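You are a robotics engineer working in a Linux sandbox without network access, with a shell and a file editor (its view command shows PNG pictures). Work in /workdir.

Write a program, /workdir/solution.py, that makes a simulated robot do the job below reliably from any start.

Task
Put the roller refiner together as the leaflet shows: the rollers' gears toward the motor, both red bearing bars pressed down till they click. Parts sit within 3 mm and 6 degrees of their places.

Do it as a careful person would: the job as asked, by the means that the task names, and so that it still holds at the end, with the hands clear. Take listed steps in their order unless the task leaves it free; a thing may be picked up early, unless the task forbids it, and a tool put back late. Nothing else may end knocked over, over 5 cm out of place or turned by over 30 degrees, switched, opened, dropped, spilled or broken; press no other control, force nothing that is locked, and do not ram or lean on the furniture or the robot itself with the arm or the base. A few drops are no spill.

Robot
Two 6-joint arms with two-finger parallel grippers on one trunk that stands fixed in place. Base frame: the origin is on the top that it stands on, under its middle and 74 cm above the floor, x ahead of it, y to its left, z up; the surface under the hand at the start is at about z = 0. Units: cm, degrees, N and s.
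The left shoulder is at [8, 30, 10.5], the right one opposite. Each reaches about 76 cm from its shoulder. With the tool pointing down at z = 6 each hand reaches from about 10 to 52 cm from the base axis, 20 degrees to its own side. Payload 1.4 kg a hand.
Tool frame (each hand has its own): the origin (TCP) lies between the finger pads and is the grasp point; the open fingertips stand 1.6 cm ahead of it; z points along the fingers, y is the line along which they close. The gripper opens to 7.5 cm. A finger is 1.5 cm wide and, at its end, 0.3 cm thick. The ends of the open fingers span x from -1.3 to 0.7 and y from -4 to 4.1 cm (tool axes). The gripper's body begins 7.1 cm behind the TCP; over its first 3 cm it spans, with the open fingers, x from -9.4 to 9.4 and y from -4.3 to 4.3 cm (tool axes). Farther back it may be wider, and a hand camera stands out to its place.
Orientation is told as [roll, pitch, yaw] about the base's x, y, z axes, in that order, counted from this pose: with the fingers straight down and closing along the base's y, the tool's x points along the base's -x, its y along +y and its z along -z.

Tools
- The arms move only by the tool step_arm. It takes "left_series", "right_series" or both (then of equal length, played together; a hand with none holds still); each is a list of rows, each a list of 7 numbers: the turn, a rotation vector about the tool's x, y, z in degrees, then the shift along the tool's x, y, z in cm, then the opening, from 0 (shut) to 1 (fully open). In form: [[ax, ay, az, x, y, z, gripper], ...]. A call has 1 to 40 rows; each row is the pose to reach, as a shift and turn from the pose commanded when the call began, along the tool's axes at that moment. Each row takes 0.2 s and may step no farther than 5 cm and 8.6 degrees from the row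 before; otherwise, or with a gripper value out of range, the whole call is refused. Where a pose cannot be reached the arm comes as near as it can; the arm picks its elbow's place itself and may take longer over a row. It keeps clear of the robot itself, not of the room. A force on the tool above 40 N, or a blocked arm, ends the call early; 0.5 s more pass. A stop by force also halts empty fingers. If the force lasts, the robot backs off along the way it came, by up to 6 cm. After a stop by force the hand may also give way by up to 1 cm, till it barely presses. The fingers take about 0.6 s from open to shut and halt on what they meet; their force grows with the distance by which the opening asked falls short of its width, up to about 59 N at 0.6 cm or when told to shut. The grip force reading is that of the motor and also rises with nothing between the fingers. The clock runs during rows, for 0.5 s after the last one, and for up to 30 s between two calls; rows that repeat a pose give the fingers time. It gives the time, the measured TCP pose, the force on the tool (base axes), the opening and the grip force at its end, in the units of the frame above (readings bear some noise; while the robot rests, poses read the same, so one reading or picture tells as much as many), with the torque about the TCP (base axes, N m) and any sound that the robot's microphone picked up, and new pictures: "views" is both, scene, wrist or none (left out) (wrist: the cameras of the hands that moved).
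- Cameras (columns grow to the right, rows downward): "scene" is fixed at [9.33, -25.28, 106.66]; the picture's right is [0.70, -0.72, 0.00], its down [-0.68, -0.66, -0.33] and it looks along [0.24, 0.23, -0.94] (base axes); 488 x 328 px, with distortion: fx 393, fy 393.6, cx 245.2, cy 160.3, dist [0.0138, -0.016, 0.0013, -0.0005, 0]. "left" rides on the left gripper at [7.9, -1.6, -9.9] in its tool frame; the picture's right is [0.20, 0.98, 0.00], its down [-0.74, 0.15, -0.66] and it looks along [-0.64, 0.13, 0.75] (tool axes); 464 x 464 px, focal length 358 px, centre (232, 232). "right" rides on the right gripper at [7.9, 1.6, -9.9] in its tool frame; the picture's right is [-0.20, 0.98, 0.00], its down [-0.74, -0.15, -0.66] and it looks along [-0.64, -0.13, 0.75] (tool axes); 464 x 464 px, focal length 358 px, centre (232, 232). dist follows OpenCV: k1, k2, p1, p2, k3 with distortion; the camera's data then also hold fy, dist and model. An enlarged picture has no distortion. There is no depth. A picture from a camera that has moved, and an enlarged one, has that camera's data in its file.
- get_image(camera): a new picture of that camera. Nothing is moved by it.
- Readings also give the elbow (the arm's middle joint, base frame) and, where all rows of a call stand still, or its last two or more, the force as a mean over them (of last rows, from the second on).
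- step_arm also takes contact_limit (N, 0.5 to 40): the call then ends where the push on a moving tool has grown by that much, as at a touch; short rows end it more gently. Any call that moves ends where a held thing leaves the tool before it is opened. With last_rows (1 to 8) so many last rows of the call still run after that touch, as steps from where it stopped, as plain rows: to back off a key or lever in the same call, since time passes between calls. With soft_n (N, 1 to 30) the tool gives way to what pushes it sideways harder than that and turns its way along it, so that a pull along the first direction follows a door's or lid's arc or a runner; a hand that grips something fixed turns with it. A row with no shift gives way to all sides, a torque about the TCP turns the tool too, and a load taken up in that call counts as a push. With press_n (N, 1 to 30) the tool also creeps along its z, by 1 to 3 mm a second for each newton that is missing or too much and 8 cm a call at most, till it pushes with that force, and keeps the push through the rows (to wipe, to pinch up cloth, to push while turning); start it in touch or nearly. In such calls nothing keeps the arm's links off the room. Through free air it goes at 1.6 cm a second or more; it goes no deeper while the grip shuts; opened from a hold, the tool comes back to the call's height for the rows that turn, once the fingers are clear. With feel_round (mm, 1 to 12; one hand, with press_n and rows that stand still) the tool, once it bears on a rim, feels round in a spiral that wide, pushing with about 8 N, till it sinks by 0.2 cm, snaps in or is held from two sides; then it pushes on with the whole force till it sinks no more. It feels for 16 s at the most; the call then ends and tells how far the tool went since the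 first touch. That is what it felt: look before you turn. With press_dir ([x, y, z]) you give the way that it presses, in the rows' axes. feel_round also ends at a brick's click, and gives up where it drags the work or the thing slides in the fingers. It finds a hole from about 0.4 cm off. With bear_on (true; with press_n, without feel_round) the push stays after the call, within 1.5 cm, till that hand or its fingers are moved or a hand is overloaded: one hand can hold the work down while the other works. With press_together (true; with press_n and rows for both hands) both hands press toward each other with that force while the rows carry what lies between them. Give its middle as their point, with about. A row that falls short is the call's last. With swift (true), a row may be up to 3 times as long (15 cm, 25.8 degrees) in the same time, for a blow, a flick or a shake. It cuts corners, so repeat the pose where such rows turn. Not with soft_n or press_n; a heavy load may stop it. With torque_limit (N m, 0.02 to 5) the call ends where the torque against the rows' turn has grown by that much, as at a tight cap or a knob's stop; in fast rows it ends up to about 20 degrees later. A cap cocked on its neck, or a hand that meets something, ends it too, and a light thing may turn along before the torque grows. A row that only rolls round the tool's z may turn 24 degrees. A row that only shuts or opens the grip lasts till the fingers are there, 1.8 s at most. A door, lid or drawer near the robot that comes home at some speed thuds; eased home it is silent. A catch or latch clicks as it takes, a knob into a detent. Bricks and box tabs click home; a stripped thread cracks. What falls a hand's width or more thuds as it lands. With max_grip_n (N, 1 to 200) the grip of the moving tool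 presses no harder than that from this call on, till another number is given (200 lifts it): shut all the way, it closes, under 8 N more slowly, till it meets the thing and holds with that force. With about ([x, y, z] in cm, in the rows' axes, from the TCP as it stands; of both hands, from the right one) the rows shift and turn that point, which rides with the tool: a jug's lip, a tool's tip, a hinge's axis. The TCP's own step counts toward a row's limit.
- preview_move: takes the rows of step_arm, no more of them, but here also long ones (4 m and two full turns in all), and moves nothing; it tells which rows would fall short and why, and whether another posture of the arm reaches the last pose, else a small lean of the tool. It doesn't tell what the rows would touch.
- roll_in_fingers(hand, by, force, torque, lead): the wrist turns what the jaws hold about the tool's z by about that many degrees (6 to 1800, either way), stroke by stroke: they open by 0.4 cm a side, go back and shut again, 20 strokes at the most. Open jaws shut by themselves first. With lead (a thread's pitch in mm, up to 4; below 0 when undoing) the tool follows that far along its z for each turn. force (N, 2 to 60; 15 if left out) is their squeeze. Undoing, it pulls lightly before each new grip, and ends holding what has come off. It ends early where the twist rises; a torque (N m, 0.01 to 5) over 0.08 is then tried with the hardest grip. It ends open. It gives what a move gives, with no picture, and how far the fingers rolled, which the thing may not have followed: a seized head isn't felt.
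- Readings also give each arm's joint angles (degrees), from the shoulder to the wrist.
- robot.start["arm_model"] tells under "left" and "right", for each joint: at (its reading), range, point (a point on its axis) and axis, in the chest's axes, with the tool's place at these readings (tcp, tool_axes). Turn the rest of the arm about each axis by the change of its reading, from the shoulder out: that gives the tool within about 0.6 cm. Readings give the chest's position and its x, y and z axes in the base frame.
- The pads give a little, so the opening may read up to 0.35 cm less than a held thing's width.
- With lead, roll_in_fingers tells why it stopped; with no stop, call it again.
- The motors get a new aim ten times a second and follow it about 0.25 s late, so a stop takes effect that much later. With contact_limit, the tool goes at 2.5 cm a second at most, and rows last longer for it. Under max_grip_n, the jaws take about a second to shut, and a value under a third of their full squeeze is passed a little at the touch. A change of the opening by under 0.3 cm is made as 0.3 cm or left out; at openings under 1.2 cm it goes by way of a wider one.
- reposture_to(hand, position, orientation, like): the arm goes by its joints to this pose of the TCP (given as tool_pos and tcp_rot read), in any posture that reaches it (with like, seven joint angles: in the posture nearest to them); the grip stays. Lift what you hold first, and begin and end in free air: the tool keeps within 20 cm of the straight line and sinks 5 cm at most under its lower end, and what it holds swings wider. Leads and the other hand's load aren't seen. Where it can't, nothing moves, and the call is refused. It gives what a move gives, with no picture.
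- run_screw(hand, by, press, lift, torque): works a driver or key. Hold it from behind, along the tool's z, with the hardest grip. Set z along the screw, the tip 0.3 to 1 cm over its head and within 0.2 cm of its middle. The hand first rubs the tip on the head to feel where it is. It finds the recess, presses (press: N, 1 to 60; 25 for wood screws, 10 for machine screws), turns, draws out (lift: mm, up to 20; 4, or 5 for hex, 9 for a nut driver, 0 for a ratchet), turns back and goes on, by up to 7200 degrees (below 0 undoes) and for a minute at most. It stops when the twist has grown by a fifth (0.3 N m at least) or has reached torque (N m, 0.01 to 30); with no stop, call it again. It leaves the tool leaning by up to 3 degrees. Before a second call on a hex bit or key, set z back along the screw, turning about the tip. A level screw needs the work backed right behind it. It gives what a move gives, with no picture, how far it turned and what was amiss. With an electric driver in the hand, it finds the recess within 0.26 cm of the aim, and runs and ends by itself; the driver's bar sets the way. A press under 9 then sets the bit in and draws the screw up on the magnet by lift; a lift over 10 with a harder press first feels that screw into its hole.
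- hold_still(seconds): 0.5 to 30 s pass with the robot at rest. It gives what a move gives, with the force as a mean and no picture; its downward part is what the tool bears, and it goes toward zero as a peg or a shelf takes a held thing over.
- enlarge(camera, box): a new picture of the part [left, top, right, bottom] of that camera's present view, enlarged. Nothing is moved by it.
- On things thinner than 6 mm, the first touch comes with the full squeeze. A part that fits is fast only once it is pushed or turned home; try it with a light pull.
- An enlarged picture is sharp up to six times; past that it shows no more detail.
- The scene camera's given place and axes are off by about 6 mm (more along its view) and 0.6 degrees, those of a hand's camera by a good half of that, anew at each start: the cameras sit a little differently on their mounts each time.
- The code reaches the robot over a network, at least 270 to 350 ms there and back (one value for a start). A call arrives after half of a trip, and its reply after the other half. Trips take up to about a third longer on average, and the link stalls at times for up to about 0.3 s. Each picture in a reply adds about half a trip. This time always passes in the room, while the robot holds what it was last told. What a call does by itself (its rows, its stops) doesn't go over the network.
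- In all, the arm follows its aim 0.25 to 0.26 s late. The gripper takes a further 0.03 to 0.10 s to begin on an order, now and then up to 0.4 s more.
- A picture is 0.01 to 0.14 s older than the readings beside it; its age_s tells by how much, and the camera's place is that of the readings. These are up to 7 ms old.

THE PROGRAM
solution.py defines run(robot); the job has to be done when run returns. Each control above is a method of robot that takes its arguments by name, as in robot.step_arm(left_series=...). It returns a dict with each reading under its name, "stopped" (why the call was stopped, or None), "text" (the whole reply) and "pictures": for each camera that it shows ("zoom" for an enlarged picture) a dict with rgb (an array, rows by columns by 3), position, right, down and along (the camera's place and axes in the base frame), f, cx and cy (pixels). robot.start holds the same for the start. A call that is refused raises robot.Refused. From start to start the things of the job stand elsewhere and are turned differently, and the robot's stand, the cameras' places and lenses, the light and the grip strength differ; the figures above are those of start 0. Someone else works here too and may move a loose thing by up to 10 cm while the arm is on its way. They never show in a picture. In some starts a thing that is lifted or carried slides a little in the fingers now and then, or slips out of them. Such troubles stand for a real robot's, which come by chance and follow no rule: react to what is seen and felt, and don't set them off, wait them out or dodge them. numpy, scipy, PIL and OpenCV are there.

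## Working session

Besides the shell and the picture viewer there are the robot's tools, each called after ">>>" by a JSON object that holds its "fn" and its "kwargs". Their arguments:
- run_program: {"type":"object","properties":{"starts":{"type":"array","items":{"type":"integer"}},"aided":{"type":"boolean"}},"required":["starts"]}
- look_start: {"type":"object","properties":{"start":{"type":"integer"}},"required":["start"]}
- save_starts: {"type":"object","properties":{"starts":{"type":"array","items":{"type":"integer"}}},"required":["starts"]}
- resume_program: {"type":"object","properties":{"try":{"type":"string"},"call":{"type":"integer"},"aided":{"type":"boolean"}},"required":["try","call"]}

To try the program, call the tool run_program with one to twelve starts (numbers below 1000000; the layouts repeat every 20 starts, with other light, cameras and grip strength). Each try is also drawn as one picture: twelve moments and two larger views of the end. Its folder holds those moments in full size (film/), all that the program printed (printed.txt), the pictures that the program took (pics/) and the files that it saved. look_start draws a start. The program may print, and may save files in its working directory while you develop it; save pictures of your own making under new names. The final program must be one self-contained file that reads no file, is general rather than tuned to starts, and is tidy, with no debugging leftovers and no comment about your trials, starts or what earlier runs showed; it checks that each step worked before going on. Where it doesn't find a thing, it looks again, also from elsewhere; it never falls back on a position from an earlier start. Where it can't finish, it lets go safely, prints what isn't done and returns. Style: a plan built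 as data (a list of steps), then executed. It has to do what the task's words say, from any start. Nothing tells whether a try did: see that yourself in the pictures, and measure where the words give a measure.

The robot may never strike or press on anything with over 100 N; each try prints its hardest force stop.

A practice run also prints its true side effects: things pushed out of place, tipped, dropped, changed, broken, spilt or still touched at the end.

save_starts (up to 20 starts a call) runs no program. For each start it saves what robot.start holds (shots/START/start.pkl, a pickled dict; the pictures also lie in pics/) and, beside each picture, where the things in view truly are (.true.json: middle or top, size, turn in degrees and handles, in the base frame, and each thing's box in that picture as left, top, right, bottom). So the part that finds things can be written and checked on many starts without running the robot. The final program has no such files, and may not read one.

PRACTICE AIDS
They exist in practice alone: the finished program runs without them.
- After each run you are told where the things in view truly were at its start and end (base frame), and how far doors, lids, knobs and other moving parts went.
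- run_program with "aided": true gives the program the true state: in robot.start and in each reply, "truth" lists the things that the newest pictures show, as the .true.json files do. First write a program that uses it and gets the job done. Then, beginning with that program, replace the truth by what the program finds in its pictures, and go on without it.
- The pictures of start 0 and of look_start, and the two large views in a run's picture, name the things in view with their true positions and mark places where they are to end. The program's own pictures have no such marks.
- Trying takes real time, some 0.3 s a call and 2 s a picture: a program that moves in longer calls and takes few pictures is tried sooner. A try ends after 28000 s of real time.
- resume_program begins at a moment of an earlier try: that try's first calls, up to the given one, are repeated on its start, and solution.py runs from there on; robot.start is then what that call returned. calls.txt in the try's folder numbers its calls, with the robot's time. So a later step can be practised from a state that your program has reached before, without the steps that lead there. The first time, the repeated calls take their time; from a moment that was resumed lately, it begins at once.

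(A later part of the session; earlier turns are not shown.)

```bash
cd /workdir; cat dev/src/55_parts.py dev/src/60_cell.py
```

```text
# ------------------------------------------------------------------- parts

@dataclass(eq=False)
class Grip:
    """The tool's pose in a part's frame, the width between the pads, and how much it is shunned."""
    tool: np.ndarray
    width: float
    cost: float = 0.0


def grips(width, closing, approach, points, cost=0.0, pitches=(-35, -20, 0, 20, 35)):
    """Grips whose pads meet the part at (x, y, z, extra cost), leaning about the closing line."""
    axes = [np.c_[np.cross(y, approach), y, approach] for y in (np.array(closing), -np.array(closing))]
    return [Grip(pose(R, point) @ spin(Y, pitch) @ shift(z=PAD - TIP), width, cost + extra)
            for *point, extra in points for R in axes for pitch in pitches]


@dataclass(eq=False)
class Kind:
    """What is known of a kind of part.

    paint, patch, patch_size: its telling colour, and where and how wide that is on it.
    rests: how it may lie, each with the turn after which it looks the same.
    alike: the turns that leave it as it is.
    gates: the heights over its seat at which it is about to enter something.
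    """
    name: str
    shape: Shape
    paint: str
    patch: tuple
    patch_size: float
    rests: list
    alike: np.ndarray
    gates: tuple
    grips: list


ALONG_X, ALONG_Y, ALONG_Z, FROM_ABOVE = (1, 0, 0), (0, 1, 0), (0, 0, 1), (0, 0, -1)
END_FOR_END = spin(Z, np.array([0, 180]))
PAN = Kind(
    "pan", pan_shape(), "steel", (0, 0, 0.8), 8, [(np.eye(4), 180)], END_FOR_END, (7.3, 1.0),
    grips(0.1, ALONG_X, FROM_ABOVE, [(8.45, y, 1.2, abs(y) / 3) for y in (0, -1.5, 1.5)])
    + grips(0.1, ALONG_Y, FROM_ABOVE, [(x, 3.62, 1, 1) for x in (0, -4, 4)]))
ROLLER = Kind(
    "roller", roller_shape(), "brass", (5.5, 0, 0), 3, [(np.eye(4), 360)],
    spin(X, np.arange(0, 360, 7.5)), (4.9, 3.4),
    grips(4, ALONG_Y, FROM_ABOVE, [(x, 0, 0, abs(x - 0.4) / 2) for x in (0.4, -0.6, 1.4)]))
BAR = Kind(
    "bar", bar_shape(), "red", (0, 0, 0.3), 10,
    [(spin(X, 90), 360), (np.eye(4), 180), (spin(X, 180), 180)], END_FOR_END, (3.1,),
    grips(1.2, ALONG_Y, FROM_ABOVE, [(x, 0, 0.6, abs(x)) for x in (0, -1.2, 1.2)])
    + grips(1.1, ALONG_Z, ALONG_Y, [(x, -0.2, 0.55, abs(x) / 8) for x in (-2.05, 2.05, -5.8, 5.8)])
    + grips(1.2, ALONG_Y, ALONG_Z, [(x, 0, 0.45, 1) for x in (-2.05, 2.05, -5.8, 5.8)]))
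HOPPER = Kind(
    "hopper", hopper_shape(), "blue", (0, 0, 2.2), 6,
    [(np.eye(4), 180), (spin(Y, 63), 360), (spin(Y, 180), 180), (spin(X, 80), 360)], END_FOR_END, (2.0,),
    grips(5.4, ALONG_X, FROM_ABOVE, [(0, y, 3.4, abs(y) / 2) for y in (0, -1.2, 1.2)])
    + grips(0.3, ALONG_Y, FROM_ABOVE, [(x, 3.35, 3.6, 1.5) for x in (0, -1.2, 1.2)],
            pitches=(-50, -35, -20, 0, 20, 35, 50))
    + grips(0.3, ALONG_X, FROM_ABOVE, [(2.55, y, 3.5, 1.5) for y in (0, -1.8, 1.8)])
    + grips(7, ALONG_Y, ALONG_X, [(-1.7, 0, 3.2, 2)], pitches=np.arange(-75, 76, 15))
    + grips(5.4, ALONG_X, ALONG_Y, [(0, -2.2, 3.4, 2)]))
CHUTE = Kind(
    "chute", chute_shape(), "steel", (0.3, 0, 0.7), 6,
    [(spin(Y, -21), 360), (np.eye(4), 360), (spin(Y, 137), 360), (spin(Y, 180), 360)],
    np.eye(4)[None], (2.3,),
    grips(0.2, ALONG_Y, FROM_ABOVE, [(x, y, z, extra) for y in (-3.65, 3.65) for x, z, extra in
                                     ((-1.3, 2.1, 0.3), (1.6, 1.3, 0), (0.3, 2.3, 0.6), (2.3, 0.6, 0.3))],
          pitches=(-50, -35, -20, 0, 20, 35, 50)))


@dataclass(eq=False)
class Part:
    """One part. Its pose is None while it is lost or in a hand; its seat is set once it sits."""
    kind: Kind
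    pose: np.ndarray = None
    seat: np.ndarray = None
    last: np.ndarray = None


def patches(kind, views, points, taken):
    """The places on a grid that have the most of a kind's paint around them, one by one."""
    paint, count = mosaic(views, lambda view: view.paint(kind.paint), points)
    paint *= np.minimum(count, 1)
    for shape, T in taken:
        paint[shape.distance(carry(inv(T), points), 1) < 0.7] = 0
    step = points[1, 0, X] - points[0, 0, X]
    amount = cv2.GaussianBlur(paint, (0, 0), 0.35 * kind.patch_size / step)
    while amount.max() > 0.04:
        place = points[np.unravel_index(amount.argmax(), amount.shape)]
        amount[norm(points - place, axis=-1) < 1.5 + 0.5 * kind.patch_size] = 0
        yield place


def recognise(kind, place, views, others):
    """The best fit of a part whose patch of paint is near a place."""
    def merit(view):
        eye = view.camera[:3, 3]
        shown = view.shows(place + box((-3, 0, 3), (-3, 0, 3), [0]) * kind.shape.radius / 5, others)
        return shown.mean() ** 2 * (eye[Z] - place[Z]) / norm(eye - place) ** 2

    views = [view for view in sorted(views, key=merit, reverse=True)[:4] if merit(view) > 0.002]
    fits = []
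    for view in views[:2]:
        scale = view.focal / norm(view.camera[:3, 3] - place)
        step = min(np.degrees(9 / (scale * kind.shape.radius)), 15)
        for rest, period in kind.rests:
            lift = 0.7 - carry(rest, kind.shape.corners)[:, Z].min()
            patch = carry(rest, [kind.patch])[0]
            poses = (shift(*place[:2], lift) @ spin(Z, np.arange(0, period, step)) @ shift(*-patch[:2]) @ rest)
            for _, T in view.search(kind.shape, poses, 3.5 * scale, others)[:3]:
                fits.append(track([view], kind.shape, T, leeway((6, 6, 5), 1), others))
    fits = [track(views, kind.shape, fit.pose, leeway(4, 0.6), others)
            for fit in sorted(fits, key=lambda fit: -fit.worth)[:8]]
    return max(fits, key=lambda fit: fit.worth, default=Fit(np.eye(4)))


# ---------------------------------------------------------------- the cell

TABLE = Shape([(box((-15, 80), (-100, 70), (-20, 0)), "table")], gap=20)
POLE = Shape([(lathe(Z, (0, 0), [(0, 4.5), (7, 4.5)], 12), "black"),
              (lathe(Z, (0, 0), [(7, 3), (90, 3)], 8), "black")], gap=1)
MOUNTS = Shape([(solid, "black") for y in (-30, 30) for solid in (
    lathe(Z, (6, y), [(0, 5), (14, 5)], 12), box((2.2, 9.8), (y - 10.2, y + 10.2), (0, 0.6)))], gap=1)
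# The room that the leaflet takes up behind its foot, where its place is known and where it isn't.
LEAFLET, BACKDROP = (Shape([(prism(Y, (-y, y), [(-1.2, -1), (13.6, 28), (40, 28), (40, -1)]), "paper")], gap=2)
                     for y in (25, 40))
ENVELOPE = Shape([(box((-5.2, 5.2), (-7, 7), (0, PIN_TOP)), "cream"),
                  (box((-6, 12.2), (-11.3, 10), (0, 8.3)), "cream")], gap=2)
LOOSE_TOP = 6.3
PARKED = np.array([35, -25, 95, 70, 0, 0.0])
LINK_BALLS = 12


class Cell:
    """The robot's surroundings, as far as they are known, and safe ways through them."""

    def __init__(self, robot):
        self.robot, self.random = robot, np.random.default_rng(0)
        self.arms = [Arm(robot, "left"), Arm(robot, "right")]
        self.refiner, self.leaflet = None, (BACKDROP, shift(x=45))
        self.parts, self.shunned = [], collections.Counter()

    def other(self, arm):
        return self.arms[arm is self.arms[0]]

    def lying(self, without=None):
        return [(part.kind.shape, part.pose) for part in self.parts
                if part is not without and part.pose is not None]

    def scenery(self, without=None):
        """What may hide a part from a camera."""
        return ([(REFINER, self.refiner), (BOARD, shift(z=-0.3) @ self.refiner),
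                 (POLE, np.eye(4)), (MOUNTS, np.eye(4))] + self.lying(without))

    def obstacles(self, without=None):
        """What a hand must not touch. The supports lie a little low, as the fingertips may graze them."""
        return self.scenery(without) + [(TABLE, shift(z=-0.3)), self.leaflet]

    def zones(self):
        """What an arm keeps out of when it travels."""
        if self.refiner is None:
            return [(TABLE, shift(z=12.5)), self.leaflet]
        tall = [(shape, T) for shape, T in self.lying() if carry(T, shape.corners)[:, Z].max() > LOOSE_TOP]
        return [(TABLE, shift(z=LOOSE_TOP)), self.leaflet, (ENVELOPE, self.refiner)] + tall

    def gaps(self, arm, postures, only_links=False):
        """For each posture, the gap from the arm to each thing that it must not touch, itself included."""
        centres, radii = arm.balls(postures)
        last = LINK_BALLS if only_links else len(radii)
        spans = norm(centres[:, LINK_BALLS:, None] - centres[:, None, :4], axis=-1) - radii[:4]
        columns = [spans.min(2) - radii[LINK_BALLS:], (MOUNTS.distance(centres, 8) - radii)[:, 4:last]]
        columns += [(shape.distance(carry(inv(T), centres), 8) - radii)[:, 2:last]
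                    for shape, T in self.zones() + [(TABLE, np.eye(4)), (POLE, np.eye(4))]]
        return np.stack([column.min(1) for column in columns], axis=1)

    def route(self, arm, goal, margin=2.5):
        """Postures that lead to a goal. The margin may be less only near both ends."""
        others, other_radii = self.other(arm).balls(self.other(arm).q)

        def gaps(postures):
            centres, radii = arm.balls(postures)
            spans = (cdist(centres.reshape(-1, 3), others) - other_radii).min(1)
            return np.c_[self.gaps(arm, postures), (spans.reshape(centres.shape[:2]) - radii).min(1)]

        def free(postures):
            away = cdist(arm.tool(postures)[:, :3, 3], end_tools)
            needed = np.minimum((end_gaps + 0.3 * away[..., None]).min(1), margin) - 0.2
            return (gaps(postures) > needed).all(1) & (slack(postures) >= min(slack(ends).min(), 0) - 1)

        def open_way(a, b):
            return free(np.linspace(a, b, int(np.abs(a - b).max() / 1.5) + 2)).all()

        if slack(goal) < 0:
            raise NoWay(f"the {arm.name} arm doesn't reach there")
        ends = np.array([arm.q, goal])
        end_gaps, end_tools = gaps(ends), arm.tool(ends)[:, :3, 3]
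        if open_way(*ends):
            return ends[1:]
        for count in (150, 600, 1200):
            mix = self.random.choice([0, 0, 0.3, 0.5, 0.7, 1, 1], (count, 1))
            scatter = self.random.normal(size=(count, 6)) * self.random.choice([3, 6, 12, 30], (count, 1))
            nodes = ends[0] + mix * (ends[1] - ends[0]) + scatter + [0, -5, 0, 0, 0, 0]
            nodes = np.vstack([ends, nodes[free(nodes)]])
            lengths = cdist(nodes, nodes, w=[1, 1, 1, 0.5, 0.5, 0.2]) ** 1.2 + 15
            checked = {}
            while len(checked) < count:
                before = dijkstra(lengths, indices=1, return_predecessors=True)[1]
                if before[0] < 0:
                    break
                chain = [0]
                while chain[-1] != 1:
                    chain.append(before[chain[-1]])
                for a, b in zip(chain, chain[1:]):
                    if (a, b) not in checked:
                        checked[a, b] = open_way(nodes[a], nodes[b])
                    if not checked[a, b]:
                        lengths[a, b] = lengths[b, a] = 0
                        break
                else:
                    return nodes[chain[1:]]
        raise NoWay(f"the {arm.name} arm finds no free way")

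    def travel(self, arm, goal):
        arm.sweep(self.route(arm, goal))

    def park(self, arm):
        goal = PARKED * [arm.side, 1, 1, 1, 1, 1]
        if np.abs(arm.q - goal).max() > 3:
            self.travel(arm, goal)

    def viewpoints(self, arm, target, distances, count, slant=0.5, spread=1):
        """Safe postures in which the camera sees a point beside the fingers."""
        def basis(z, hint):
            x = unit(np.cross(hint, z))
            return np.stack([x, np.cross(z, x), z], axis=-1)

        random = self.random
        line = unit(np.c_[random.normal(size=(count, 2)) * slant, -np.ones(count)])
        ray = unit((0, -0.34, 1) + spread * random.uniform(-1, 1, (count, 3)) * (0.25, 0.08, 0))
        R = basis(line, random.normal(size=(count, 3))) @ np.swapaxes(basis(ray, (0, 1, 0)), 1, 2)
        postures = arm.solve(pose(R, target - line * random.uniform(*distances, (count, 1))) @ inv(arm.mount))
        postures = postures[slack(postures) > 2][:count // 20]
        return postures[self.gaps(arm, postures).min(1) > 3] if len(postures) else postures

    def in_sight(self, arm, postures, points):
        """For each posture, which points the camera sees well, past the fingers."""
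        cameras = arm.tool(postures) @ arm.mount
        local = carry(inv(cameras), points)
        pixels = local[..., :2] / np.maximum(local[..., 2:], 1) * FOCAL + IMAGE / 2
        free = sample(cv2.erode(free_pixels(arm.mount, arm.opening), np.ones((13, 13)), borderValue=0), pixels)
        distance = norm(local, axis=-1)
        steep = cameras[:, None, Z, 3] - points[:, Z] > 0.6 * distance
        seen = (free > 0.5) & (local[..., 2] > 5) & steep & (distance < 56)
        walls = [(POLE, np.eye(4)), (MOUNTS, np.eye(4))]
        walls += [] if self.refiner is None else [(ENVELOPE, self.refiner)]
        for row, camera in zip(seen, cameras):
            row[row] = ~hidden_by(walls, camera[:3, 3], points[row])
        return seen

    def picture(self, arm):
        other = self.other(arm)
        return View(arm, self.robot.get_image(camera=arm.name)["pictures"][arm.name], hand(other.tool(), other.opening))

    def picture_from(self, arm, posture):
        """A list of the one view from there; it is empty where the arm finds no way."""
        try:
            self.travel(arm, posture)
        except NoWay:
            return []
        return [self.picture(arm)]

    def look_at(self, arm, target, distances, count):
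        """Views of a point from postures that differ as much as they can."""
        self.park(self.other(arm))
        postures = self.viewpoints(arm, target, distances, 5000)
        if not len(postures):
            return []
        chosen, views = [postures[cdist(postures, [arm.q]).argmin()]], []
        while len(chosen) < count:
            chosen.append(postures[cdist(postures, chosen).min(1).argmax()])
        while chosen:
            views += self.picture_from(arm, chosen.pop(cdist(chosen, [arm.q]).argmin()))
        return views

    def watch(self, holder, tools, shape, T):
        """Takes the other arm, clear of the holder's way, to where it adds most to the holder's view.

        Gives a list of that arm, which is empty where it finds no such place.
        """
        def cost(q):
            other = sureness(Eye(arm, q, hand(tools[0], holder.opening)))
            return np.diag(np.linalg.inv(own + other)) @ weights

        def sureness(eye):
            return np.linalg.inv(eye.doubt(shape, T, centre, self.scenery())
                                 + eye.doubt(REFINER, self.refiner, centre, self.lying() + [(shape, T)]))

        arm, centre, path = self.other(holder), carry(T, [shape.middle])[0], holder.solve(tools)
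        own, weights = sureness(Eye(holder, path[0])), [0.003, 0.003, 0.008, 1, 1, 0.3]
        postures = self.viewpoints(arm, centre - (0, 0, 1.5), (19, 36), 40000, slant=1, spread=1.6)
        if len(postures):
            (centres, radii), (others, other_radii) = arm.balls(postures), holder.balls(path)
            spans = [(cdist(own_balls, others.reshape(-1, 3)) - np.tile(other_radii, len(path))).min(1)
                     for own_balls in centres]
            for q in sorted(postures[(spans - radii).min(1) > 4][:120], key=cost)[:4]:
                with contextlib.suppress(NoWay):
                    self.travel(arm, q)
                    return [arm]
        return []

    def scan(self, points, times):
        """Takes pictures until each point was seen so many times, as far as the arms can."""
        views, wanted = [], np.full(len(points), times)
        for arm in sorted(self.arms, key=lambda arm: -arm.side * points[:, Y].mean()):
            own = (points[:, Y] * arm.side >= 0) & (wanted > 0)
            if own.sum() <= len(points) / 10:
                continue
            self.park(self.other(arm))
            targets = points[own][self.random.choice(own.sum(), 24)]
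            postures = np.vstack([self.viewpoints(arm, target, (28, 45), 1000) for target in targets])
            if not len(postures):
                continue
            seen = self.in_sight(arm, postures, points) & (points[:, Y] * arm.side > -8)
            eyes = (arm.tool(postures) @ arm.mount)[:, :3, 3]
            while True:
                worth = seen @ wanted ** 2 / (1 + np.abs(postures - arm.q).max(1) / 400)
                best = np.argmax(worth)
                if worth[best] < min(5, len(points) / 10):
                    break
                for view in self.picture_from(arm, postures[best]):
                    views.append(view)
                    wanted = np.maximum(wanted - seen[best], 0)
                seen[norm(eyes - eyes[best], axis=1) < 7] = False
        return views


def work_area():
    """Points on the table where parts may lie."""
    points = box(np.arange(2, 60, 4), np.arange(-66, 48, 4), [1])
    reach = np.hypot(points[:, X] - 6, np.abs(points[:, Y]) - 30)
    return points[(reach > 9) & (reach < 62) & (POLE.distance(points) > 2)]
```

```bash
cd /workdir; cat dev/src/65_survey.py dev/src/70_planner.py
```

```text
# ---------------------------------------------------------- finding things

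SURE, LIKELY = 10, 5.5


def survey(cell):
    """Calibrates the cameras and arms on the refiner, and finds the leaflet and the parts."""
    cell.refiner = None
    for arm in cell.arms:
        arm.resync(arm.solve(shift(z=2) @ arm.tool()))
        cell.park(arm)
    views = cell.scan(work_area(), 2)
    guesses = find_board(views)
    target = np.mean([carry(T, [REFINER.middle])[0] for T in guesses], axis=0)
    close = [view for arm in cell.arms[::-1] for view in cell.look_at(arm, target, (24, 36), 5)]
    views += close
    for arm in cell.arms:
        calibrate_mount(arm, [view for view in views if view.arm is arm])
    for reach in (70, 20):
        for view in close:
            view.update()
        fits, guess = max((([sight_refiner(view, T, reach) for view in close], T) for T in guesses),
                          key=lambda entry: sum(fit.score for fit in entry[0]))
        sightings = [(view, inv(view.camera) @ fit.pose) for view, fit in zip(close, fits) if fit.score > 0.25]
        if min(sum(view.arm is arm for view, _ in sightings) for arm in cell.arms) < 3:
            raise Setback("the refiner isn't seen well")
        guesses = [calibrate(cell.arms, sightings, guess)]
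    for view in views:
        view.update()
    cell.refiner, foot = guesses[0], find_leaflet(views, guesses[0])
    cell.leaflet = (BACKDROP, cell.refiner @ shift(x=18.5)) if foot is None else (LEAFLET, foot)
    cell.parts = [Part(kind) for kind in (ROLLER, ROLLER, ROLLER, BAR, BAR, HOPPER, PAN, CHUTE)]
    for part in cell.parts:
        spot(cell, part, views)


def nearest_arm(cell, point):
    return cell.arms[int(point[Y] < 0)]


def spot(cell, part, views):
    """Looks for a part in some views, and takes a closer look where these leave a doubt."""
    kind, others, best = part.kind, cell.scenery(part), Fit(None)
    area = grid((-4, cell.refiner[X, 3] + 25), (-72, 54), 0.5, 3.5 if kind is ROLLER else 1.8)
    for place in itertools.islice(patches(kind, views, area, others[2:]), 8):
        best = max(best, recognise(kind, place, views, others), key=lambda fit: fit.worth)
        if best.worth > SURE:
            break
    if LIKELY / 2 < best.worth <= SURE:
        place = carry(best.pose, [kind.patch])[0]
        best = recognise(kind, place, views + cell.look_at(nearest_arm(cell, place), place, (20, 28), 2), others)
    part.pose = best.pose if best.worth > LIKELY else None


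def find(cell, part):
    """Looks for a lost part round where it last was, and then everywhere."""
    area = work_area()
    near = [] if part.last is None else [area[norm(area[:, :2] - part.last[:2], axis=1) < 15]]
    for points in near + [area]:
        spot(cell, part, cell.scan(points, 2))
        if part.pose is not None:
            return
    raise Setback(f"the {part.kind.name} isn't to be seen")


def lose(part, T):
    part.pose, part.seat, part.last = None, None, T[:3, 3]


def sight_part(views, part, T, others):
    """The fit of a part that the last of some close views should show about at a pose."""
    turns = pose(p=T[:3, 3]) @ spin(Z, np.array([0, -5, 5])) @ pose(T[:3, :3])
    fit = sight(views[-1], part.kind.shape, turns, 30, leeway(2, 0.3), others)
    if len(views) > 1:
        both = max((track(views, part.kind.shape, guess, leeway(2, 0.3), others) for guess in (T, fit.pose)),
                   key=lambda fit: fit.worth)
        return both if both.score > 0.7 * fit.score else fit
    return fit


def refit(views, shape, guesses, others):
    """Fits a part near the first guess; a looser fit counts only where the views clearly favour it."""
    near = track(views, shape, guesses[0], leeway(0.8, 0.12), others, 6)
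    far = max((track(views, shape, T, leeway(2.5, 0.35), others, 14) for T in guesses), key=lambda fit: fit.worth)
    return far if far.worth > near.worth + 0.5 else near


def seat_error(kind, T, seat):
    """How far a pose is shifted from a seat, and the angle to the nearest of its alike poses."""
    middles = carry(np.array([T, seat]), [kind.shape.middle])[:, 0]
    return middles[0] - middles[1], apart(seat @ kind.alike, T)[1].min()


def anchored(cell, arms):
    """Pictures whose cameras are placed by the refiner in them; those that don't show it are left out."""
    views, loads = [], [load for arm in cell.arms for load in arm.solids()[4:]]
    for view in map(cell.picture, arms):
        fit = sight_refiner(view, cell.refiner, 25, cell.lying() + loads)
        if fit.worth > LIKELY:
            view.place(cell.refiner @ inv(fit.pose) @ view.camera)
            view.slip = 0.4
            views.append(view)
    return views


def gauge(cell, part, views, guesses):
    """The fit of a part on or over the refiner, from poses that are unsure along the first view."""
    ray = unit(guesses[-1][:3, 3] - views[0].camera[:3, 3])
    guesses = guesses + [shift(*depth * ray) @ guesses[-1] for depth in (-0.5, 0.5)]
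    return refit(views, part.kind.shape, guesses, cell.scenery(part))


# ---------------------------------------------------------- choosing grips

PICK_LIFT, CLEAR_HEIGHT, MEETING_BACK, HAND_OVER_COST = 6.5, 13.5, 6.0, 8


def back_off(tool):
    """The tool's pose when it has backed out along its own axis, clear of what lies about."""
    distance = (CLEAR_HEIGHT - tool[..., Z, 3]) / np.maximum(-tool[..., Z, Z], 0.5)
    return tool @ shift(z=-np.clip(distance, 2.5, 7.5))


def openings(grip):
    return np.unique(np.clip(grip.width + np.array([0.8, 1.4, 2.4]), 1.3, FULL_OPENING))[::-1]


def cost_of_room(degrees):
    return np.where(degrees > 1.5, (np.maximum(12 - degrees, 0) / 7) ** 2, np.inf)


def cost_of_gap(gap):
    return (max(0.8 - gap, 0) / 0.3) ** 2 if gap > 0.05 else np.inf


@dataclass
class Stance:
    """How a hand stands at a site: which of the part's alike poses it takes, and how wide it opens."""
    cost: float = np.inf
    pose: np.ndarray = None
    opening: float = 0.0


class Site:
    """A pose of a part, at which a hand is to take it up or set it down, straight up or down."""

    def __init__(self, cell, part, T, lift):
        self.cell, self.shape, self.lift = cell, part.kind.shape, lift
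        self.poses, self.obstacles = T @ part.kind.alike, cell.obstacles(part)
        self.stance = functools.cache(self.stance)

    def postures(self, arm, tools):
        return arm.solve(np.array([tools, back_off(tools), shift(z=self.lift) @ tools]))

    def strain(self, arm, grip):
        """What the arm's limits and the hand's lean cost, for each of the alike poses."""
        tools = self.poses @ grip.tool
        lean = np.degrees(np.arccos(np.clip(-tools[:, Z, Z], -1, 1)))
        return cost_of_room(slack(self.postures(arm, tools)).min(0)) + (lean / 50) ** 2

    def stance(self, arm, grip):
        best, strain = Stance(), self.strain(arm, grip)
        for k in np.argsort(strain):
            if strain[k] >= best.cost:
                break
            tool = self.poses[k] @ grip.tool
            gap = clearance(hand(tool, grip.width), self.obstacles, 0.8)
            if strain[k] + cost_of_gap(gap) >= best.cost:
                continue
            for height in (1.5, self.lift / 2, self.lift):
                gap = clearance(hand(shift(z=height) @ tool, grip.width), self.obstacles, gap)
            gap = min(gap, self.cell.gaps(arm, self.postures(arm, tool), only_links=True).min() / 2)
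            way_in = between(tool, back_off(tool), [0, 0.15, 0.5, 1])
            for opening in openings(grip):
                if strain[k] + cost_of_gap(gap) >= best.cost:
                    break
                hands = [solid for T in way_in for solid in hand(T, opening)]
                least = clearance(hands, self.obstacles + [(self.shape, self.poses[k])], gap)
                if strain[k] + cost_of_gap(least) < best.cost:
                    best = Stance(strain[k] + cost_of_gap(least), self.poses[k], opening)
        return best

    def options(self, arm, kind):
        """The grips that work here, as (cost, grip), the best first."""
        costs = [(grip.cost + self.cell.shunned[arm, grip] + self.stance(arm, grip).cost, grip)
                 for grip in kind.grips]
        return sorted((entry for entry in costs if entry[0] < np.inf), key=lambda entry: entry[0])


def seat_site(cell, part, seat):
    """The site of a seat; the part comes down from a height at which it clears the pins."""
    lift = PIN_TOP + 1.2 - carry(seat, part.kind.shape.corners)[:, Z].min()
    return Site(cell, part, shift(z=0.2) @ cell.refiner @ seat, lift)


@dataclass
class Meeting:
    """Where the giving arm holds a part out, and how the other takes it."""
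    cost: float = np.inf
    posture: np.ndarray = None
    grip: Grip = None
    tool: np.ndarray = None


@functools.cache
def meeting_postures(cell, arm):
    """Postures in which an arm can hold a part out in front of the trunk, and what they cost."""
    count = 40000
    tools = pose(Rotation.random(count, cell.random).as_matrix(),
                 cell.random.uniform((15, -16, 14), (32, 16, 26), (count, 3)))
    postures = arm.solve(np.array([tools, tools @ shift(z=-MEETING_BACK)]))
    room = slack(postures).min(0)
    keep = np.flatnonzero(room > 5)
    keep = keep[np.minimum(*(cell.gaps(arm, q[keep]).min(1) for q in postures)) > 3]
    return postures[0, keep], cost_of_room(room[keep]) + tools[keep, Z, 3] / 20


def plan_meeting(cell, giver, hold, kind, options):
    """The best hand-over from a hold to one of the other arm's (cost, grip) options."""
    taker, best = cell.other(giver), Meeting()
    postures, posture_costs = meeting_postures(cell, giver)
    held_out = giver.tool(postures) @ inv(hold.tool)
    backs = shift(z=-np.array([0, 1.5, 3.5, MEETING_BACK]))
    for (cost, grip), alike in itertools.product(options, kind.alike):
        if cost + 1.5 >= best.cost:
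            break
        tool = alike @ grip.tool
        taking = [solid for T in tool @ backs for solid in hand(T, openings(grip)[0])]
        leaving = [solid for T in hold.tool @ backs for solid in hand(T, openings(hold)[0])]
        gap = clearance(hand(tool, grip.width), leaving, 2)
        cost += cost_of_gap(clearance(hand(hold.tool, hold.width), taking, gap) / 2.5) if gap > 0.3 else np.inf
        if cost + 1 >= best.cost:
            continue
        reached = taker.solve(held_out @ tool @ backs[[0, -1], None])
        costs = cost + posture_costs + cost_of_room(slack(reached).min(0))
        for k in np.argsort(costs)[:40]:
            if costs[k] >= best.cost:
                break
            (a, a_radii), (b, b_radii) = giver.balls(postures[k]), taker.balls(reached[0, k])
            spans = cdist(a, b) - a_radii[:, None] - b_radii
            if min(spans[:LINK_BALLS].min(), spans[:, :LINK_BALLS].min(), cell.gaps(taker, reached[:, k]).min()) > 3:
                best = Meeting(costs[k], postures[k], grip, tool)
    return best


def onward_options(cell, arm, kind, site):
    """The grips from which an arm can pass a part on to the other arm, for that one to seat it."""
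    options = site.options(cell.other(arm), kind)
    costs = [(grip.cost + plan_meeting(cell, arm, grip, kind, options[:6]).cost, grip) for grip in kind.grips]
    return sorted((entry for entry in costs if entry[0] < np.inf), key=lambda entry: entry[0])


@dataclass
class Pick:
    cost: float = np.inf
    part: Part = None
    arm: Arm = None
    grip: Grip = None
    stance: Stance = None


def plan_pick(cell, part, site):
    """The arm, grip and stance with which to pick a part up for a seat's site."""
    kind, lying = part.kind, Site(cell, part, part.pose, PICK_LIFT)
    pairs = [(grip.cost + cell.shunned[arm, grip], arm, grip) for arm in cell.arms for grip in kind.grips]
    best, choice = np.inf, None
    bounds = [cost + lying.strain(arm, grip).min() + site.strain(arm, grip).min() for cost, arm, grip in pairs]
    for k in np.argsort(bounds):
        cost, arm, grip = pairs[k]
        if bounds[k] < best and cost + site.stance(arm, grip).cost < best:
            cost += site.stance(arm, grip).cost + lying.stance(arm, grip).cost
            if cost < best:
                best, choice = cost, (arm, grip)
    if best > HAND_OVER_COST + 3:
        picks = [(cost + HAND_OVER_COST, arm, grip) for arm in cell.arms for cost, grip in lying.options(arm, kind)]
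        for cost, arm, grip in sorted(picks, key=lambda entry: entry[0]):
            if cost + 2 < best:
                cost += plan_meeting(cell, arm, grip, kind, site.options(cell.other(arm), kind)).cost
                if cost < best:
                    best, choice = cost, (arm, grip)
    return Pick(best, part, *choice, lying.stance(*choice)) if choice else Pick()
```

```bash
cd /workdir; cat dev/src/80_skills.py dev/src/90_plan.py; cat dev/devrun.py; cat tr py; cat dev/show.py dev/events.py
```

```text
# ------------------------------------------------------------------ skills

HOVER = 2.6
SEARCH = [(0, 0), (0, 0), (0.2, 0), (-0.2, 0), (0, 0.2), (0, -0.2)]


def close_in(cell, arm, part, T, grip):
    """Steers an open hand onto a part by its camera, from where it stands backed off, and shuts it."""
    arm.way_out, lying, views, others = arm.tool(), part.pose is not None, [], cell.scenery(part)
    for tolerance in (0.25, 0.1):
        views.append(cell.picture(arm))
        views[-1].slip = 0.6
        fit = sight_part(views, part, T, others)
        if fit.worth < LIKELY:
            lose(part, T)
            raise Setback(f"the {part.kind.name} isn't where it was")
        distance, angle = apart(T, fit.pose, grip.tool[:3, 3])
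        T = fit.pose
        if lying:
            part.pose = T
            if distance > 1.2 or angle > 8:
                raise Setback(f"the {part.kind.name} lies a little differently")
        arm.settle(T @ grip.tool @ shift(z=-HOVER), tolerance)
    arm.approach(T @ grip.tool)
    opening, hold = arm.jaws, inv(T) @ arm.tool()
    arm.set_jaws(0)
    fit = sight_load(cell, arm, part, centred(hold, grip))
    if not arm.grips(grip.width) or fit.worth < LIKELY * 0.7:
        arm.set_jaws(opening)
        raise Setback(f"the fingers didn't close on the {part.kind.name} as they should")
    return Grip(inv(fit.pose) @ arm.tool(), grip.width)


def centred(hold, grip):
    """A hold after the pads have pulled the part into their middle and in line with them."""
    off = inv(grip.tool) @ hold
    return grip.tool @ shift(off[X, 3], 0, off[Z, 3]) @ spin(Y, turn_of(off)[Y])


def sight_load(cell, arm, part, hold):
    """The fit of a part in an arm's fingers, which it may have slid in."""
    view = cell.picture(arm)
    return refit([view], part.kind.shape, [view.tool @ inv(hold)], cell.scenery(part))


def pick_up(cell, pick):
    part, arm, grip, stance = pick.part, pick.arm, pick.grip, pick.stance
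    cell.park(cell.other(arm))
    arm.jaws, part.pose = stance.opening, stance.pose
    cell.shunned[arm, grip] += 1
    cell.travel(arm, arm.solve(back_off(part.pose @ grip.tool)))
    arm.hold = close_in(cell, arm, part, part.pose, grip)
    cell.shunned[arm, grip] -= 1
    arm.load, part.pose, part.seat = part, None, None
    arm.way_out = shift(z=PICK_LIFT) @ arm.tool()
    arm.withdraw()


def hand_over(cell, giver, site):
    """Passes a part to the other hand, in a grip with which that one can seat it."""
    part, taker = giver.load, cell.other(giver)
    meeting = plan_meeting(cell, giver, giver.hold, part.kind, site.options(taker, part.kind))
    if meeting.posture is None:
        raise Setback(f"there is no way to pass the {part.kind.name} on")
    cell.park(taker)
    cell.travel(giver, meeting.posture)
    T, grip = sight_load(cell, giver, part, giver.hold.tool).pose, Grip(meeting.tool, meeting.grip.width)
    giver.hold = Grip(inv(T) @ giver.tool(), giver.hold.width)
    taker.jaws = openings(grip)[0]
    cell.travel(taker, taker.solve(T @ grip.tool @ shift(z=-MEETING_BACK)))
    taker.hold = close_in(cell, taker, part, T, grip)
    taker.load, taker.way_out, giver.load = part, None, None
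    giver.relax()
    giver.way_out = giver.tool() @ shift(z=-MEETING_BACK)
    giver.set_jaws(openings(giver.hold)[0])
    giver.withdraw()
    cell.park(giver)


class Insertion:
    """Lowers a held part onto its seat, gate by gate, as the cameras of both arms see it."""

    def __init__(self, cell, arm, site):
        self.cell, self.arm, self.part, self.kind, self.lift = cell, arm, arm.load, arm.load.kind, site.lift
        self.stance, self.hold = site.stance(arm, arm.hold), arm.hold.tool
        self.seat, self.eyes = shift(z=-0.2) @ self.stance.pose, [arm]

    def tool_at(self, height, aside=(0, 0)):
        return shift(*aside, height) @ self.seat @ self.hold

    def measure(self):
        """The part's pose. The hold is reckoned from it, which takes in what the arm reads wrongly."""
        arm, views = self.arm, anchored(self.cell, self.eyes)
        T, own = arm.tool() @ inv(self.hold), [view for view in views if view.arm is arm]
        if views:
            fit = gauge(self.cell, self.part, views, [T] + [view.tool @ inv(arm.hold.tool) for view in own])
            if fit.worth > LIKELY:
                T, self.hold = fit.pose, inv(fit.pose) @ arm.tool()
                for view in own:
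                    arm.hold = Grip(inv(T) @ view.tool, arm.hold.width)
        return T

    def offsets(self, tool):
        """How far the part's corners are from where a pose of the tool would have them."""
        corners = carry(inv(self.hold), self.kind.shape.corners)
        return carry(self.arm.tool(), corners) - carry(tool, corners)

    def line_up(self, height, aside):
        for _ in range(3):
            self.measure()
            off = np.abs(self.offsets(self.tool_at(height, aside)) * (1, 1, 0.4)).max()
            if off > 0.1:
                self.arm.settle(self.tool_at(height, aside), 0.06)
            if off < 0.4:
                return

    def lower(self, high, low, aside):
        """Goes down in short steps; tells whether nothing held the part up."""
        for height in np.linspace(high, low, int((high - low) / 1.1) + 2)[1:]:
            self.arm.approach(self.tool_at(height, aside))
            if self.offsets(self.tool_at(height))[:, Z].max() > 0.5:
                return False
        return True

    def is_down(self):
        error, angle = seat_error(self.kind, self.measure(), self.seat)
        print("down", self.kind.name, error, angle)
        return norm(error[:2]) < 0.2 and error[Z] < (0.9 if self.kind is BAR else 0.3) and angle < 5

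    def run(self):
        cell, arm, gates = self.cell, self.arm, self.kind.gates
        cell.park(cell.other(arm))
        cell.travel(arm, arm.solve(self.tool_at(self.lift)))
        arm.settle(self.tool_at(self.lift), 0.3)
        way = [self.tool_at(gates[0]), self.tool_at(self.lift), self.tool_at(0), back_off(self.tool_at(0))]
        self.eyes += cell.watch(arm, np.array(way), self.kind.shape, shift(z=gates[0]) @ self.seat)
        heights = [self.lift, *gates, -0.3]
        for high, low in zip(heights, heights[1:]):
            for aside in SEARCH:
                self.line_up(high, aside)
                arm.way_out = self.tool_at(self.lift)
                free = self.lower(high, low, aside)
                if free if low > 0 else self.is_down():
                    break
                arm.approach(self.tool_at(high))
            else:
                raise Setback(f"the {self.kind.name} doesn't go in")


def let_go(arm, opening):
    arm.relax()
    part = arm.load
    part.pose, arm.load = arm.tool() @ inv(arm.hold.tool), None
    arm.way_out = back_off(arm.tool())
    arm.set_jaws(opening)
    arm.withdraw()


def recover(cell):
    """Brings the arms into free air, and notes a part that has left the fingers."""
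    for arm in cell.arms:
        if arm.load and not arm.grips(arm.hold.width):
            if arm.opening < max(arm.hold.width - 0.45, 0.1):
                lose(arm.load, arm.tool() @ inv(arm.hold.tool))
                arm.load = None
        arm.relax()
        arm.withdraw()
        arm.resync(arm.q)


def fit_part(cell, kind, seat):
    """Picks up a part of that kind, regrips it where need be, and sets it into its seat."""
    arm = next((arm for arm in cell.arms if arm.load), None)
    if arm is None:
        loose = [part for part in cell.parts if part.kind is kind and part.seat is None]
        for part in loose:
            if part.pose is None:
                find(cell, part)
        pick = min((plan_pick(cell, part, seat_site(cell, part, seat)) for part in loose),
                   key=lambda pick: pick.cost)
        if pick.arm is None:
            raise Setback(f"there is no way to grip the {kind.name}")
        pick_up(cell, pick)
        arm = pick.arm
    part = arm.load
    site = seat_site(cell, part, seat)
    if site.stance(arm, arm.hold).cost > HAND_OVER_COST + 12:
        hand_over(cell, arm, site)
        arm = cell.other(arm)
    if site.stance(arm, arm.hold).pose is None:
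        raise Setback(f"the {kind.name} can't be seated as it is held")
    insertion = Insertion(cell, arm, site)
    insertion.run()
    if kind is BAR:
        arm.relax()
        print("click", [line for line in arm.push(25).split("\n") if "click" in line or "force" in line])
    let_go(arm, insertion.stance.opening)
    part.pose = insertion.seat
    fit = gauge(cell, part, anchored(cell, insertion.eyes), [part.pose])
    print(kind.name, "error", seat_error(kind, fit.pose, cell.refiner @ seat), fit.score, fit.worth)
    part.seat = seat


# -------------------------------------------------------------------- plan

ACROSS = spin(Z, 90)
PLAN = [
    ("look over the table", survey, ()),
    ("set the pan between the walls", fit_part, (PAN, shift(z=1.3) @ ACROSS)),
    ("lay a roller into the chute's end slots", fit_part, (ROLLER, shift(y=-SLOT_PITCH, z=5.6))),
    ("lay a roller into the middle slots", fit_part, (ROLLER, shift(z=5.6))),
    ("lay a roller into the last slots", fit_part, (ROLLER, shift(y=SLOT_PITCH, z=5.6))),
    ("click a bar onto the motor's wall", fit_part, (BAR, shift(x=WALL_X, z=WALL_TOP) @ ACROSS)),
    ("click a bar onto the front wall", fit_part, (BAR, shift(x=-WALL_X, z=WALL_TOP) @ ACROSS)),
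    ("set the hopper on the tall pins", fit_part, (HOPPER, shift(y=SLOT_PITCH / 2, z=7.75) @ ACROSS)),
    ("set the chute on the low pins", fit_part, (CHUTE, shift(y=-9.2, z=4.6) @ inv(ACROSS))),
]
ATTEMPTS = 4


def carry_out(cell, action, arguments):
    """Does a step, trying again after each setback; tells whether it is done."""
    for attempt in range(ATTEMPTS):
        try:
            if attempt:
                recover(cell)
            action(cell, *arguments)
            return True
        except (Setback, cell.robot.Refused) as setback:
            print("  setback:", setback)
    return False


def run(robot):
    cell = Cell(robot)
    for k, (text, action, arguments) in enumerate(PLAN):
        print("Step:", text)
        if not carry_out(cell, action, arguments):
            print("Not done:", "; ".join(step[0] for step in PLAN[k:]))
            return
    for arm in cell.arms:
        cell.park(arm)
"""dev instrumentation: runs main with a trace (trace.txt) and records of the fits (log.pkl)"""
import sys,time,traceback,functools,builtins,pickle
import numpy as np, wrap
np.set_printoptions(precision=2,suppress=True,linewidth=220)
def shapes(m):
    d={k:v for k,v in vars(m).items() if isinstance(v,m.Shape)};d.update({k:v.shape for k,v in vars(m).items() if isinstance(v,m.Kind)});d['F-1']=m.FINGERS[-1];d['F1']=m.FINGERS[1];return d
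def run(robot,m,body=None):
    r=wrap.Logger(robot);tr=open('trace.txt','w');recs=[];N={id(v):k for k,v in shapes(m).items()};state={'depth':0}
    def say(*a):builtins.print(f'[{len(r.log)-1}]',*a,file=tr,flush=True)
    def both(*a):builtins.print(*a);say('##',*a)
    m.print=both
    pic=m.Cell.picture
    def picture(c,arm):
        v=pic(c,arm);v.index=len(r.log)-1;state['cell']=c;return v
    m.Cell.picture=picture
    track=m.track;last=[]
    def track2(views,shape,T,freedom,others=(),reach=8,**k):
        f=track(views,shape,T,freedom,others,reach,**k);last.append((f,views,shape,T,others));return f
    m.track=track2
    def rec(tag,f,views,shape,T,others):
        recs.append(dict(tag=tag,views=[(v.index,v.arm.name,v.camera,v.arm.mount,v.opening,[(N[id(s)],P) for s,P in v.blinds],v.slip) for v in views],shape=N[id(shape)],guess=T,pose=f.pose,score=f.score,worth=f.worth,others=[(N[id(s)],P) for s,P in others]))
        cam=views[0].camera if views else np.eye(4);d=m.carry(f.pose,[shape.middle])[0]-m.carry(T,[shape.middle])[0]
        say(f'   fit#{len(recs)-1} {tag} {N[id(shape)]} score {f.score:.2f} worth {f.worth:.1f} moved',d,m.turn_of(f.pose@m.inv(T)).round(1))
    def fitted(name):
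        g=getattr(m,name)
        def h(*a,**k):
            top=state['depth']==0;state['depth']+=1
            if top:last.clear()
            out=None
            try:out=g(*a,**k);return out
            finally:
                state['depth']-=1
                if top and last:
                    same=[x for x in last if x[0] is out] or [max(last,key=lambda x:x[0].worth)];b=same[0];rec(name,b[0],b[1],b[2],last[0][3],b[4])
        setattr(m,name,h)
    for n in('sight_refiner','sight_part','sight_load','gauge','recognise'):fitted(n)
    def mover(name):
        g=getattr(m.Arm,name)
        def h(a,T,*x,**k):
            d0=m.apart(a.tool(),T)[0];top=not state.get('in');state['in']=True;n0=len(r.log)
            try:g(a,T,*x,**k)
            finally:
                if top:state['in']=False;say(f'  {a.name[0]} {name}{len(r.log)-n0} {d0:.2f} to',T[:3,3],'err',a.tool()[:3,3]-T[:3,3],f'{m.apart(a.tool(),T)[1]:.2f}deg F',a.force.round(),*(['sag',a.sag] if name=='settle' else []))
        setattr(m.Arm,name,h)
    mover('approach');mover('settle')
    NAMES={'roller':'refiner roller','bar':'bearing bar','hopper':'feed hopper','pan':'drip pan','chute':'take-off chute'}
    def truth_of(kind,p):
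        c=state['cell'];L=r.log[-1][2].get('truth',[])
        R=state['R']=[t for t in L if t['name']=='roller refiner'] or state.get('R');P=[t for t in L if t['name']==NAMES[kind.name]]
        if not R or not P:return ''
        Tr=m.shift(*R[0]['centre'][:2])@m.spin(2,R[0]['yaw']+90)@m.shift(-3.1,.6,.9);f=lambda t:m.carry(m.inv(Tr),[t['centre']])[0]
        t=min(P,key=lambda t:m.norm(f(t)-p));return f"true {f(t)} yaw {t['yaw']-R[0]['yaw']:.0f} tilt {t['tilt']}"
    g0=m.gauge
    def gauge(c,part,views,T):
        f=g0(c,part,views,T);P=m.inv(c.refiner)@f.pose;p=m.carry(P,[part.kind.shape.middle])[0]
        say('      at',p,f'yaw {np.degrees(np.arctan2(P[1,0],P[0,0])):.1f} up',np.degrees(P[2,:2]).round(1),truth_of(part.kind,p));return f
    m.gauge=gauge
    g1=m.sight_load
    def sight_load(c,arm,part,hold):
        f=g1(c,arm,part,hold);P=m.inv(c.refiner)@f.pose;p=m.carry(P,[part.kind.shape.middle])[0]
        say('      at',p,f'yaw {np.degrees(np.arctan2(P[1,0],P[0,0])):.1f} up',np.degrees(P[2,:2]).round(1),truth_of(part.kind,p));return f
    m.sight_load=sight_load
    def traced(obj,name,fmt):
        g=getattr(obj,name)
        def h(*a,**k):
            t=time.process_time();out=g(*a,**k);say(name,fmt(out,*a),f'{time.process_time()-t:.1f}s');return out
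        setattr(obj,name,h)
    traced(m.Cell,'travel',lambda o,c,a,q:f'{a.name} to {a.tool(q)[:3,3]} qerr {a.q-q}')
    traced(m.Cell,'watch',lambda o,c,a,*x:f'camera {(c.other(a).tool()@c.other(a).mount)[:3,3]-c.refiner[:3,3]} own {(a.tool()@a.mount)[:3,3]-c.refiner[:3,3]}')
    traced(m.Arm,'set_jaws',lambda o,a,w:f'{a.name} {w:.2f} -> {a.opening:.2f}')
    traced(m,'plan_pick',lambda o,*a:f'{o.cost:.1f} {o.arm.name} g{o.part.kind.grips.index(o.grip)} open {o.stance.opening:.1f} part {o.part.pose[:3,3]}' if o.arm else 'none')
    try:(body or m.run)(r)
    except Exception:both(traceback.format_exc())
    finally:
        c=state.get('cell')
        r.save(recs=recs,cell=c and dict(refiner=c.refiner,leaflet=(N[id(c.leaflet[0])],c.leaflet[1]),arms=[(a.offset,a.base_error,a.mount) for a in c.arms]))
#!/bin/bash
# tr RUN [from-pattern] : trace after the survey
f=$(ls -d /workdir/runs/$1*|head -1); awk -v p="${2:-Step: set the pan}" '$0~p{on=1} on' $f/trace.txt | sed -e 's/  */ /g' -e 's/\[ /[/g' -e 's/ \]/]/g' -e 's/sight_//' -e 's/score/s/' -e 's/worth/w/' | cut -c1-${3:-170}
#!/bin/bash
cd /workdir; python3 dev/build.py; PYTHONPATH=$PYTHONPATH:/workdir/dev OMP_NUM_THREADS=1 OPENBLAS_NUM_THREADS=1 exec python3 "$@"
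"""show.py RUN [ids or a:b] [scale] [cols]: overlays of recorded fits -> tmp/m0.png"""
from data import *
import devrun,glob
def loadrun(run):
    f=glob.glob(f'/workdir/runs/{run}')[0] if 'start' in run else glob.glob(f'/workdir/runs/{run}_*')[0]
    r=wrap.Replay(f);c=m.Cell(r);S=devrun.shapes(m);d=r.data['cell']
    c.refiner=d['refiner'];c.leaflet=(S[d['leaflet'][0]],d['leaflet'][1])
    for a,x in zip(c.arms,d['arms']):a.offset,a.base_error,a.mount=x
    return r,c,S
def mkview(r,c,index,name=None,camera=None,mount=None,opening=None,blinds=(),slip=1.5):
    name=r.log[index][1]['camera'];a=c.arms[name=='right']
    if opening is None:opening=next(x[2][name+'_opening'] for x in r.log[index::-1] if isinstance(x[2],dict) and name+'_opening' in x[2])
    a.opening=opening;v=m.View(a,r.log[index][2]['pictures'][name]);v.index=index;v.slip=slip;v.blinds=[(devrun.shapes(m)[n],P) for n,P in blinds]
    if camera is not None:v.place(camera)
    return v
def getrec(r,c,S,i):
    x=r.data['recs'][i];return [mkview(r,c,*v) for v in x['views']],S[x['shape']],x['guess'],x['pose'],[(S[n],P) for n,P in x['others']],x
if __name__=='__main__':
    r,c,S=loadrun(sys.argv[1]);ids=[]
    for t in sys.argv[2].split(','):
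        ids+=list(range(*map(int,t.split(':')))) if ':' in t else [int(t)]
    sc=float(sys.argv[3]) if len(sys.argv)>3 else 1.2;ims=[];by={}
    for i in ids:
        if i>=len(r.data['recs']):break
        V,sh,G,P,O,x=getrec(r,c,S,i)
        for v in V[:2]:by.setdefault(v.index,[]).append((v,sh,P,O,i,x))
    for k,L in by.items():
        v=L[0][0];im=cv2.resize(v.rgb,None,fx=sc,fy=sc,interpolation=cv2.INTER_CUBIC)
        for j,(v,sh,P,O,i,x) in enumerate(L):
            col=[(255,255,0),(0,255,255),(255,0,255)][j%3]
            for p in (v.outline(sh,P,O,1200).pixels+.5)*sc-.5:cv2.circle(im,tuple((p*16).round().astype(int)),8,col,-1,cv2.LINE_AA,4)
            cv2.putText(im,f"#{i} [{k}] {x['shape']} {x['score']:.2f}",(4,int(440*sc)-18*j),0,.5,col,1,cv2.LINE_AA)
        ims.append(Image.fromarray(im))
    sheet(ims,int(sys.argv[4]) if len(sys.argv)>4 else min(3,len(ims)))
from data import *
import re
for f in sorted(glob.glob('runs/'+sys.argv[1]+'*/log.pkl')):
    for i,(n,k,rep) in enumerate(pickle.load(open(f,'rb'))['log']):
        if isinstance(rep,dict) and n!='get_image' and 'text' in rep:
            for l in rep['text'].split('\n'):
                if not re.match(r'(left|right)[_ ](tool|tcp|wrist|moment|open|grasp|joint|elbow|mean)|time|chest|truth',l):print(f[5:-8],i,l[:200])
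        if isinstance(rep,tuple):print(f[5:-8],i,'REFUSED',n,rep)
```

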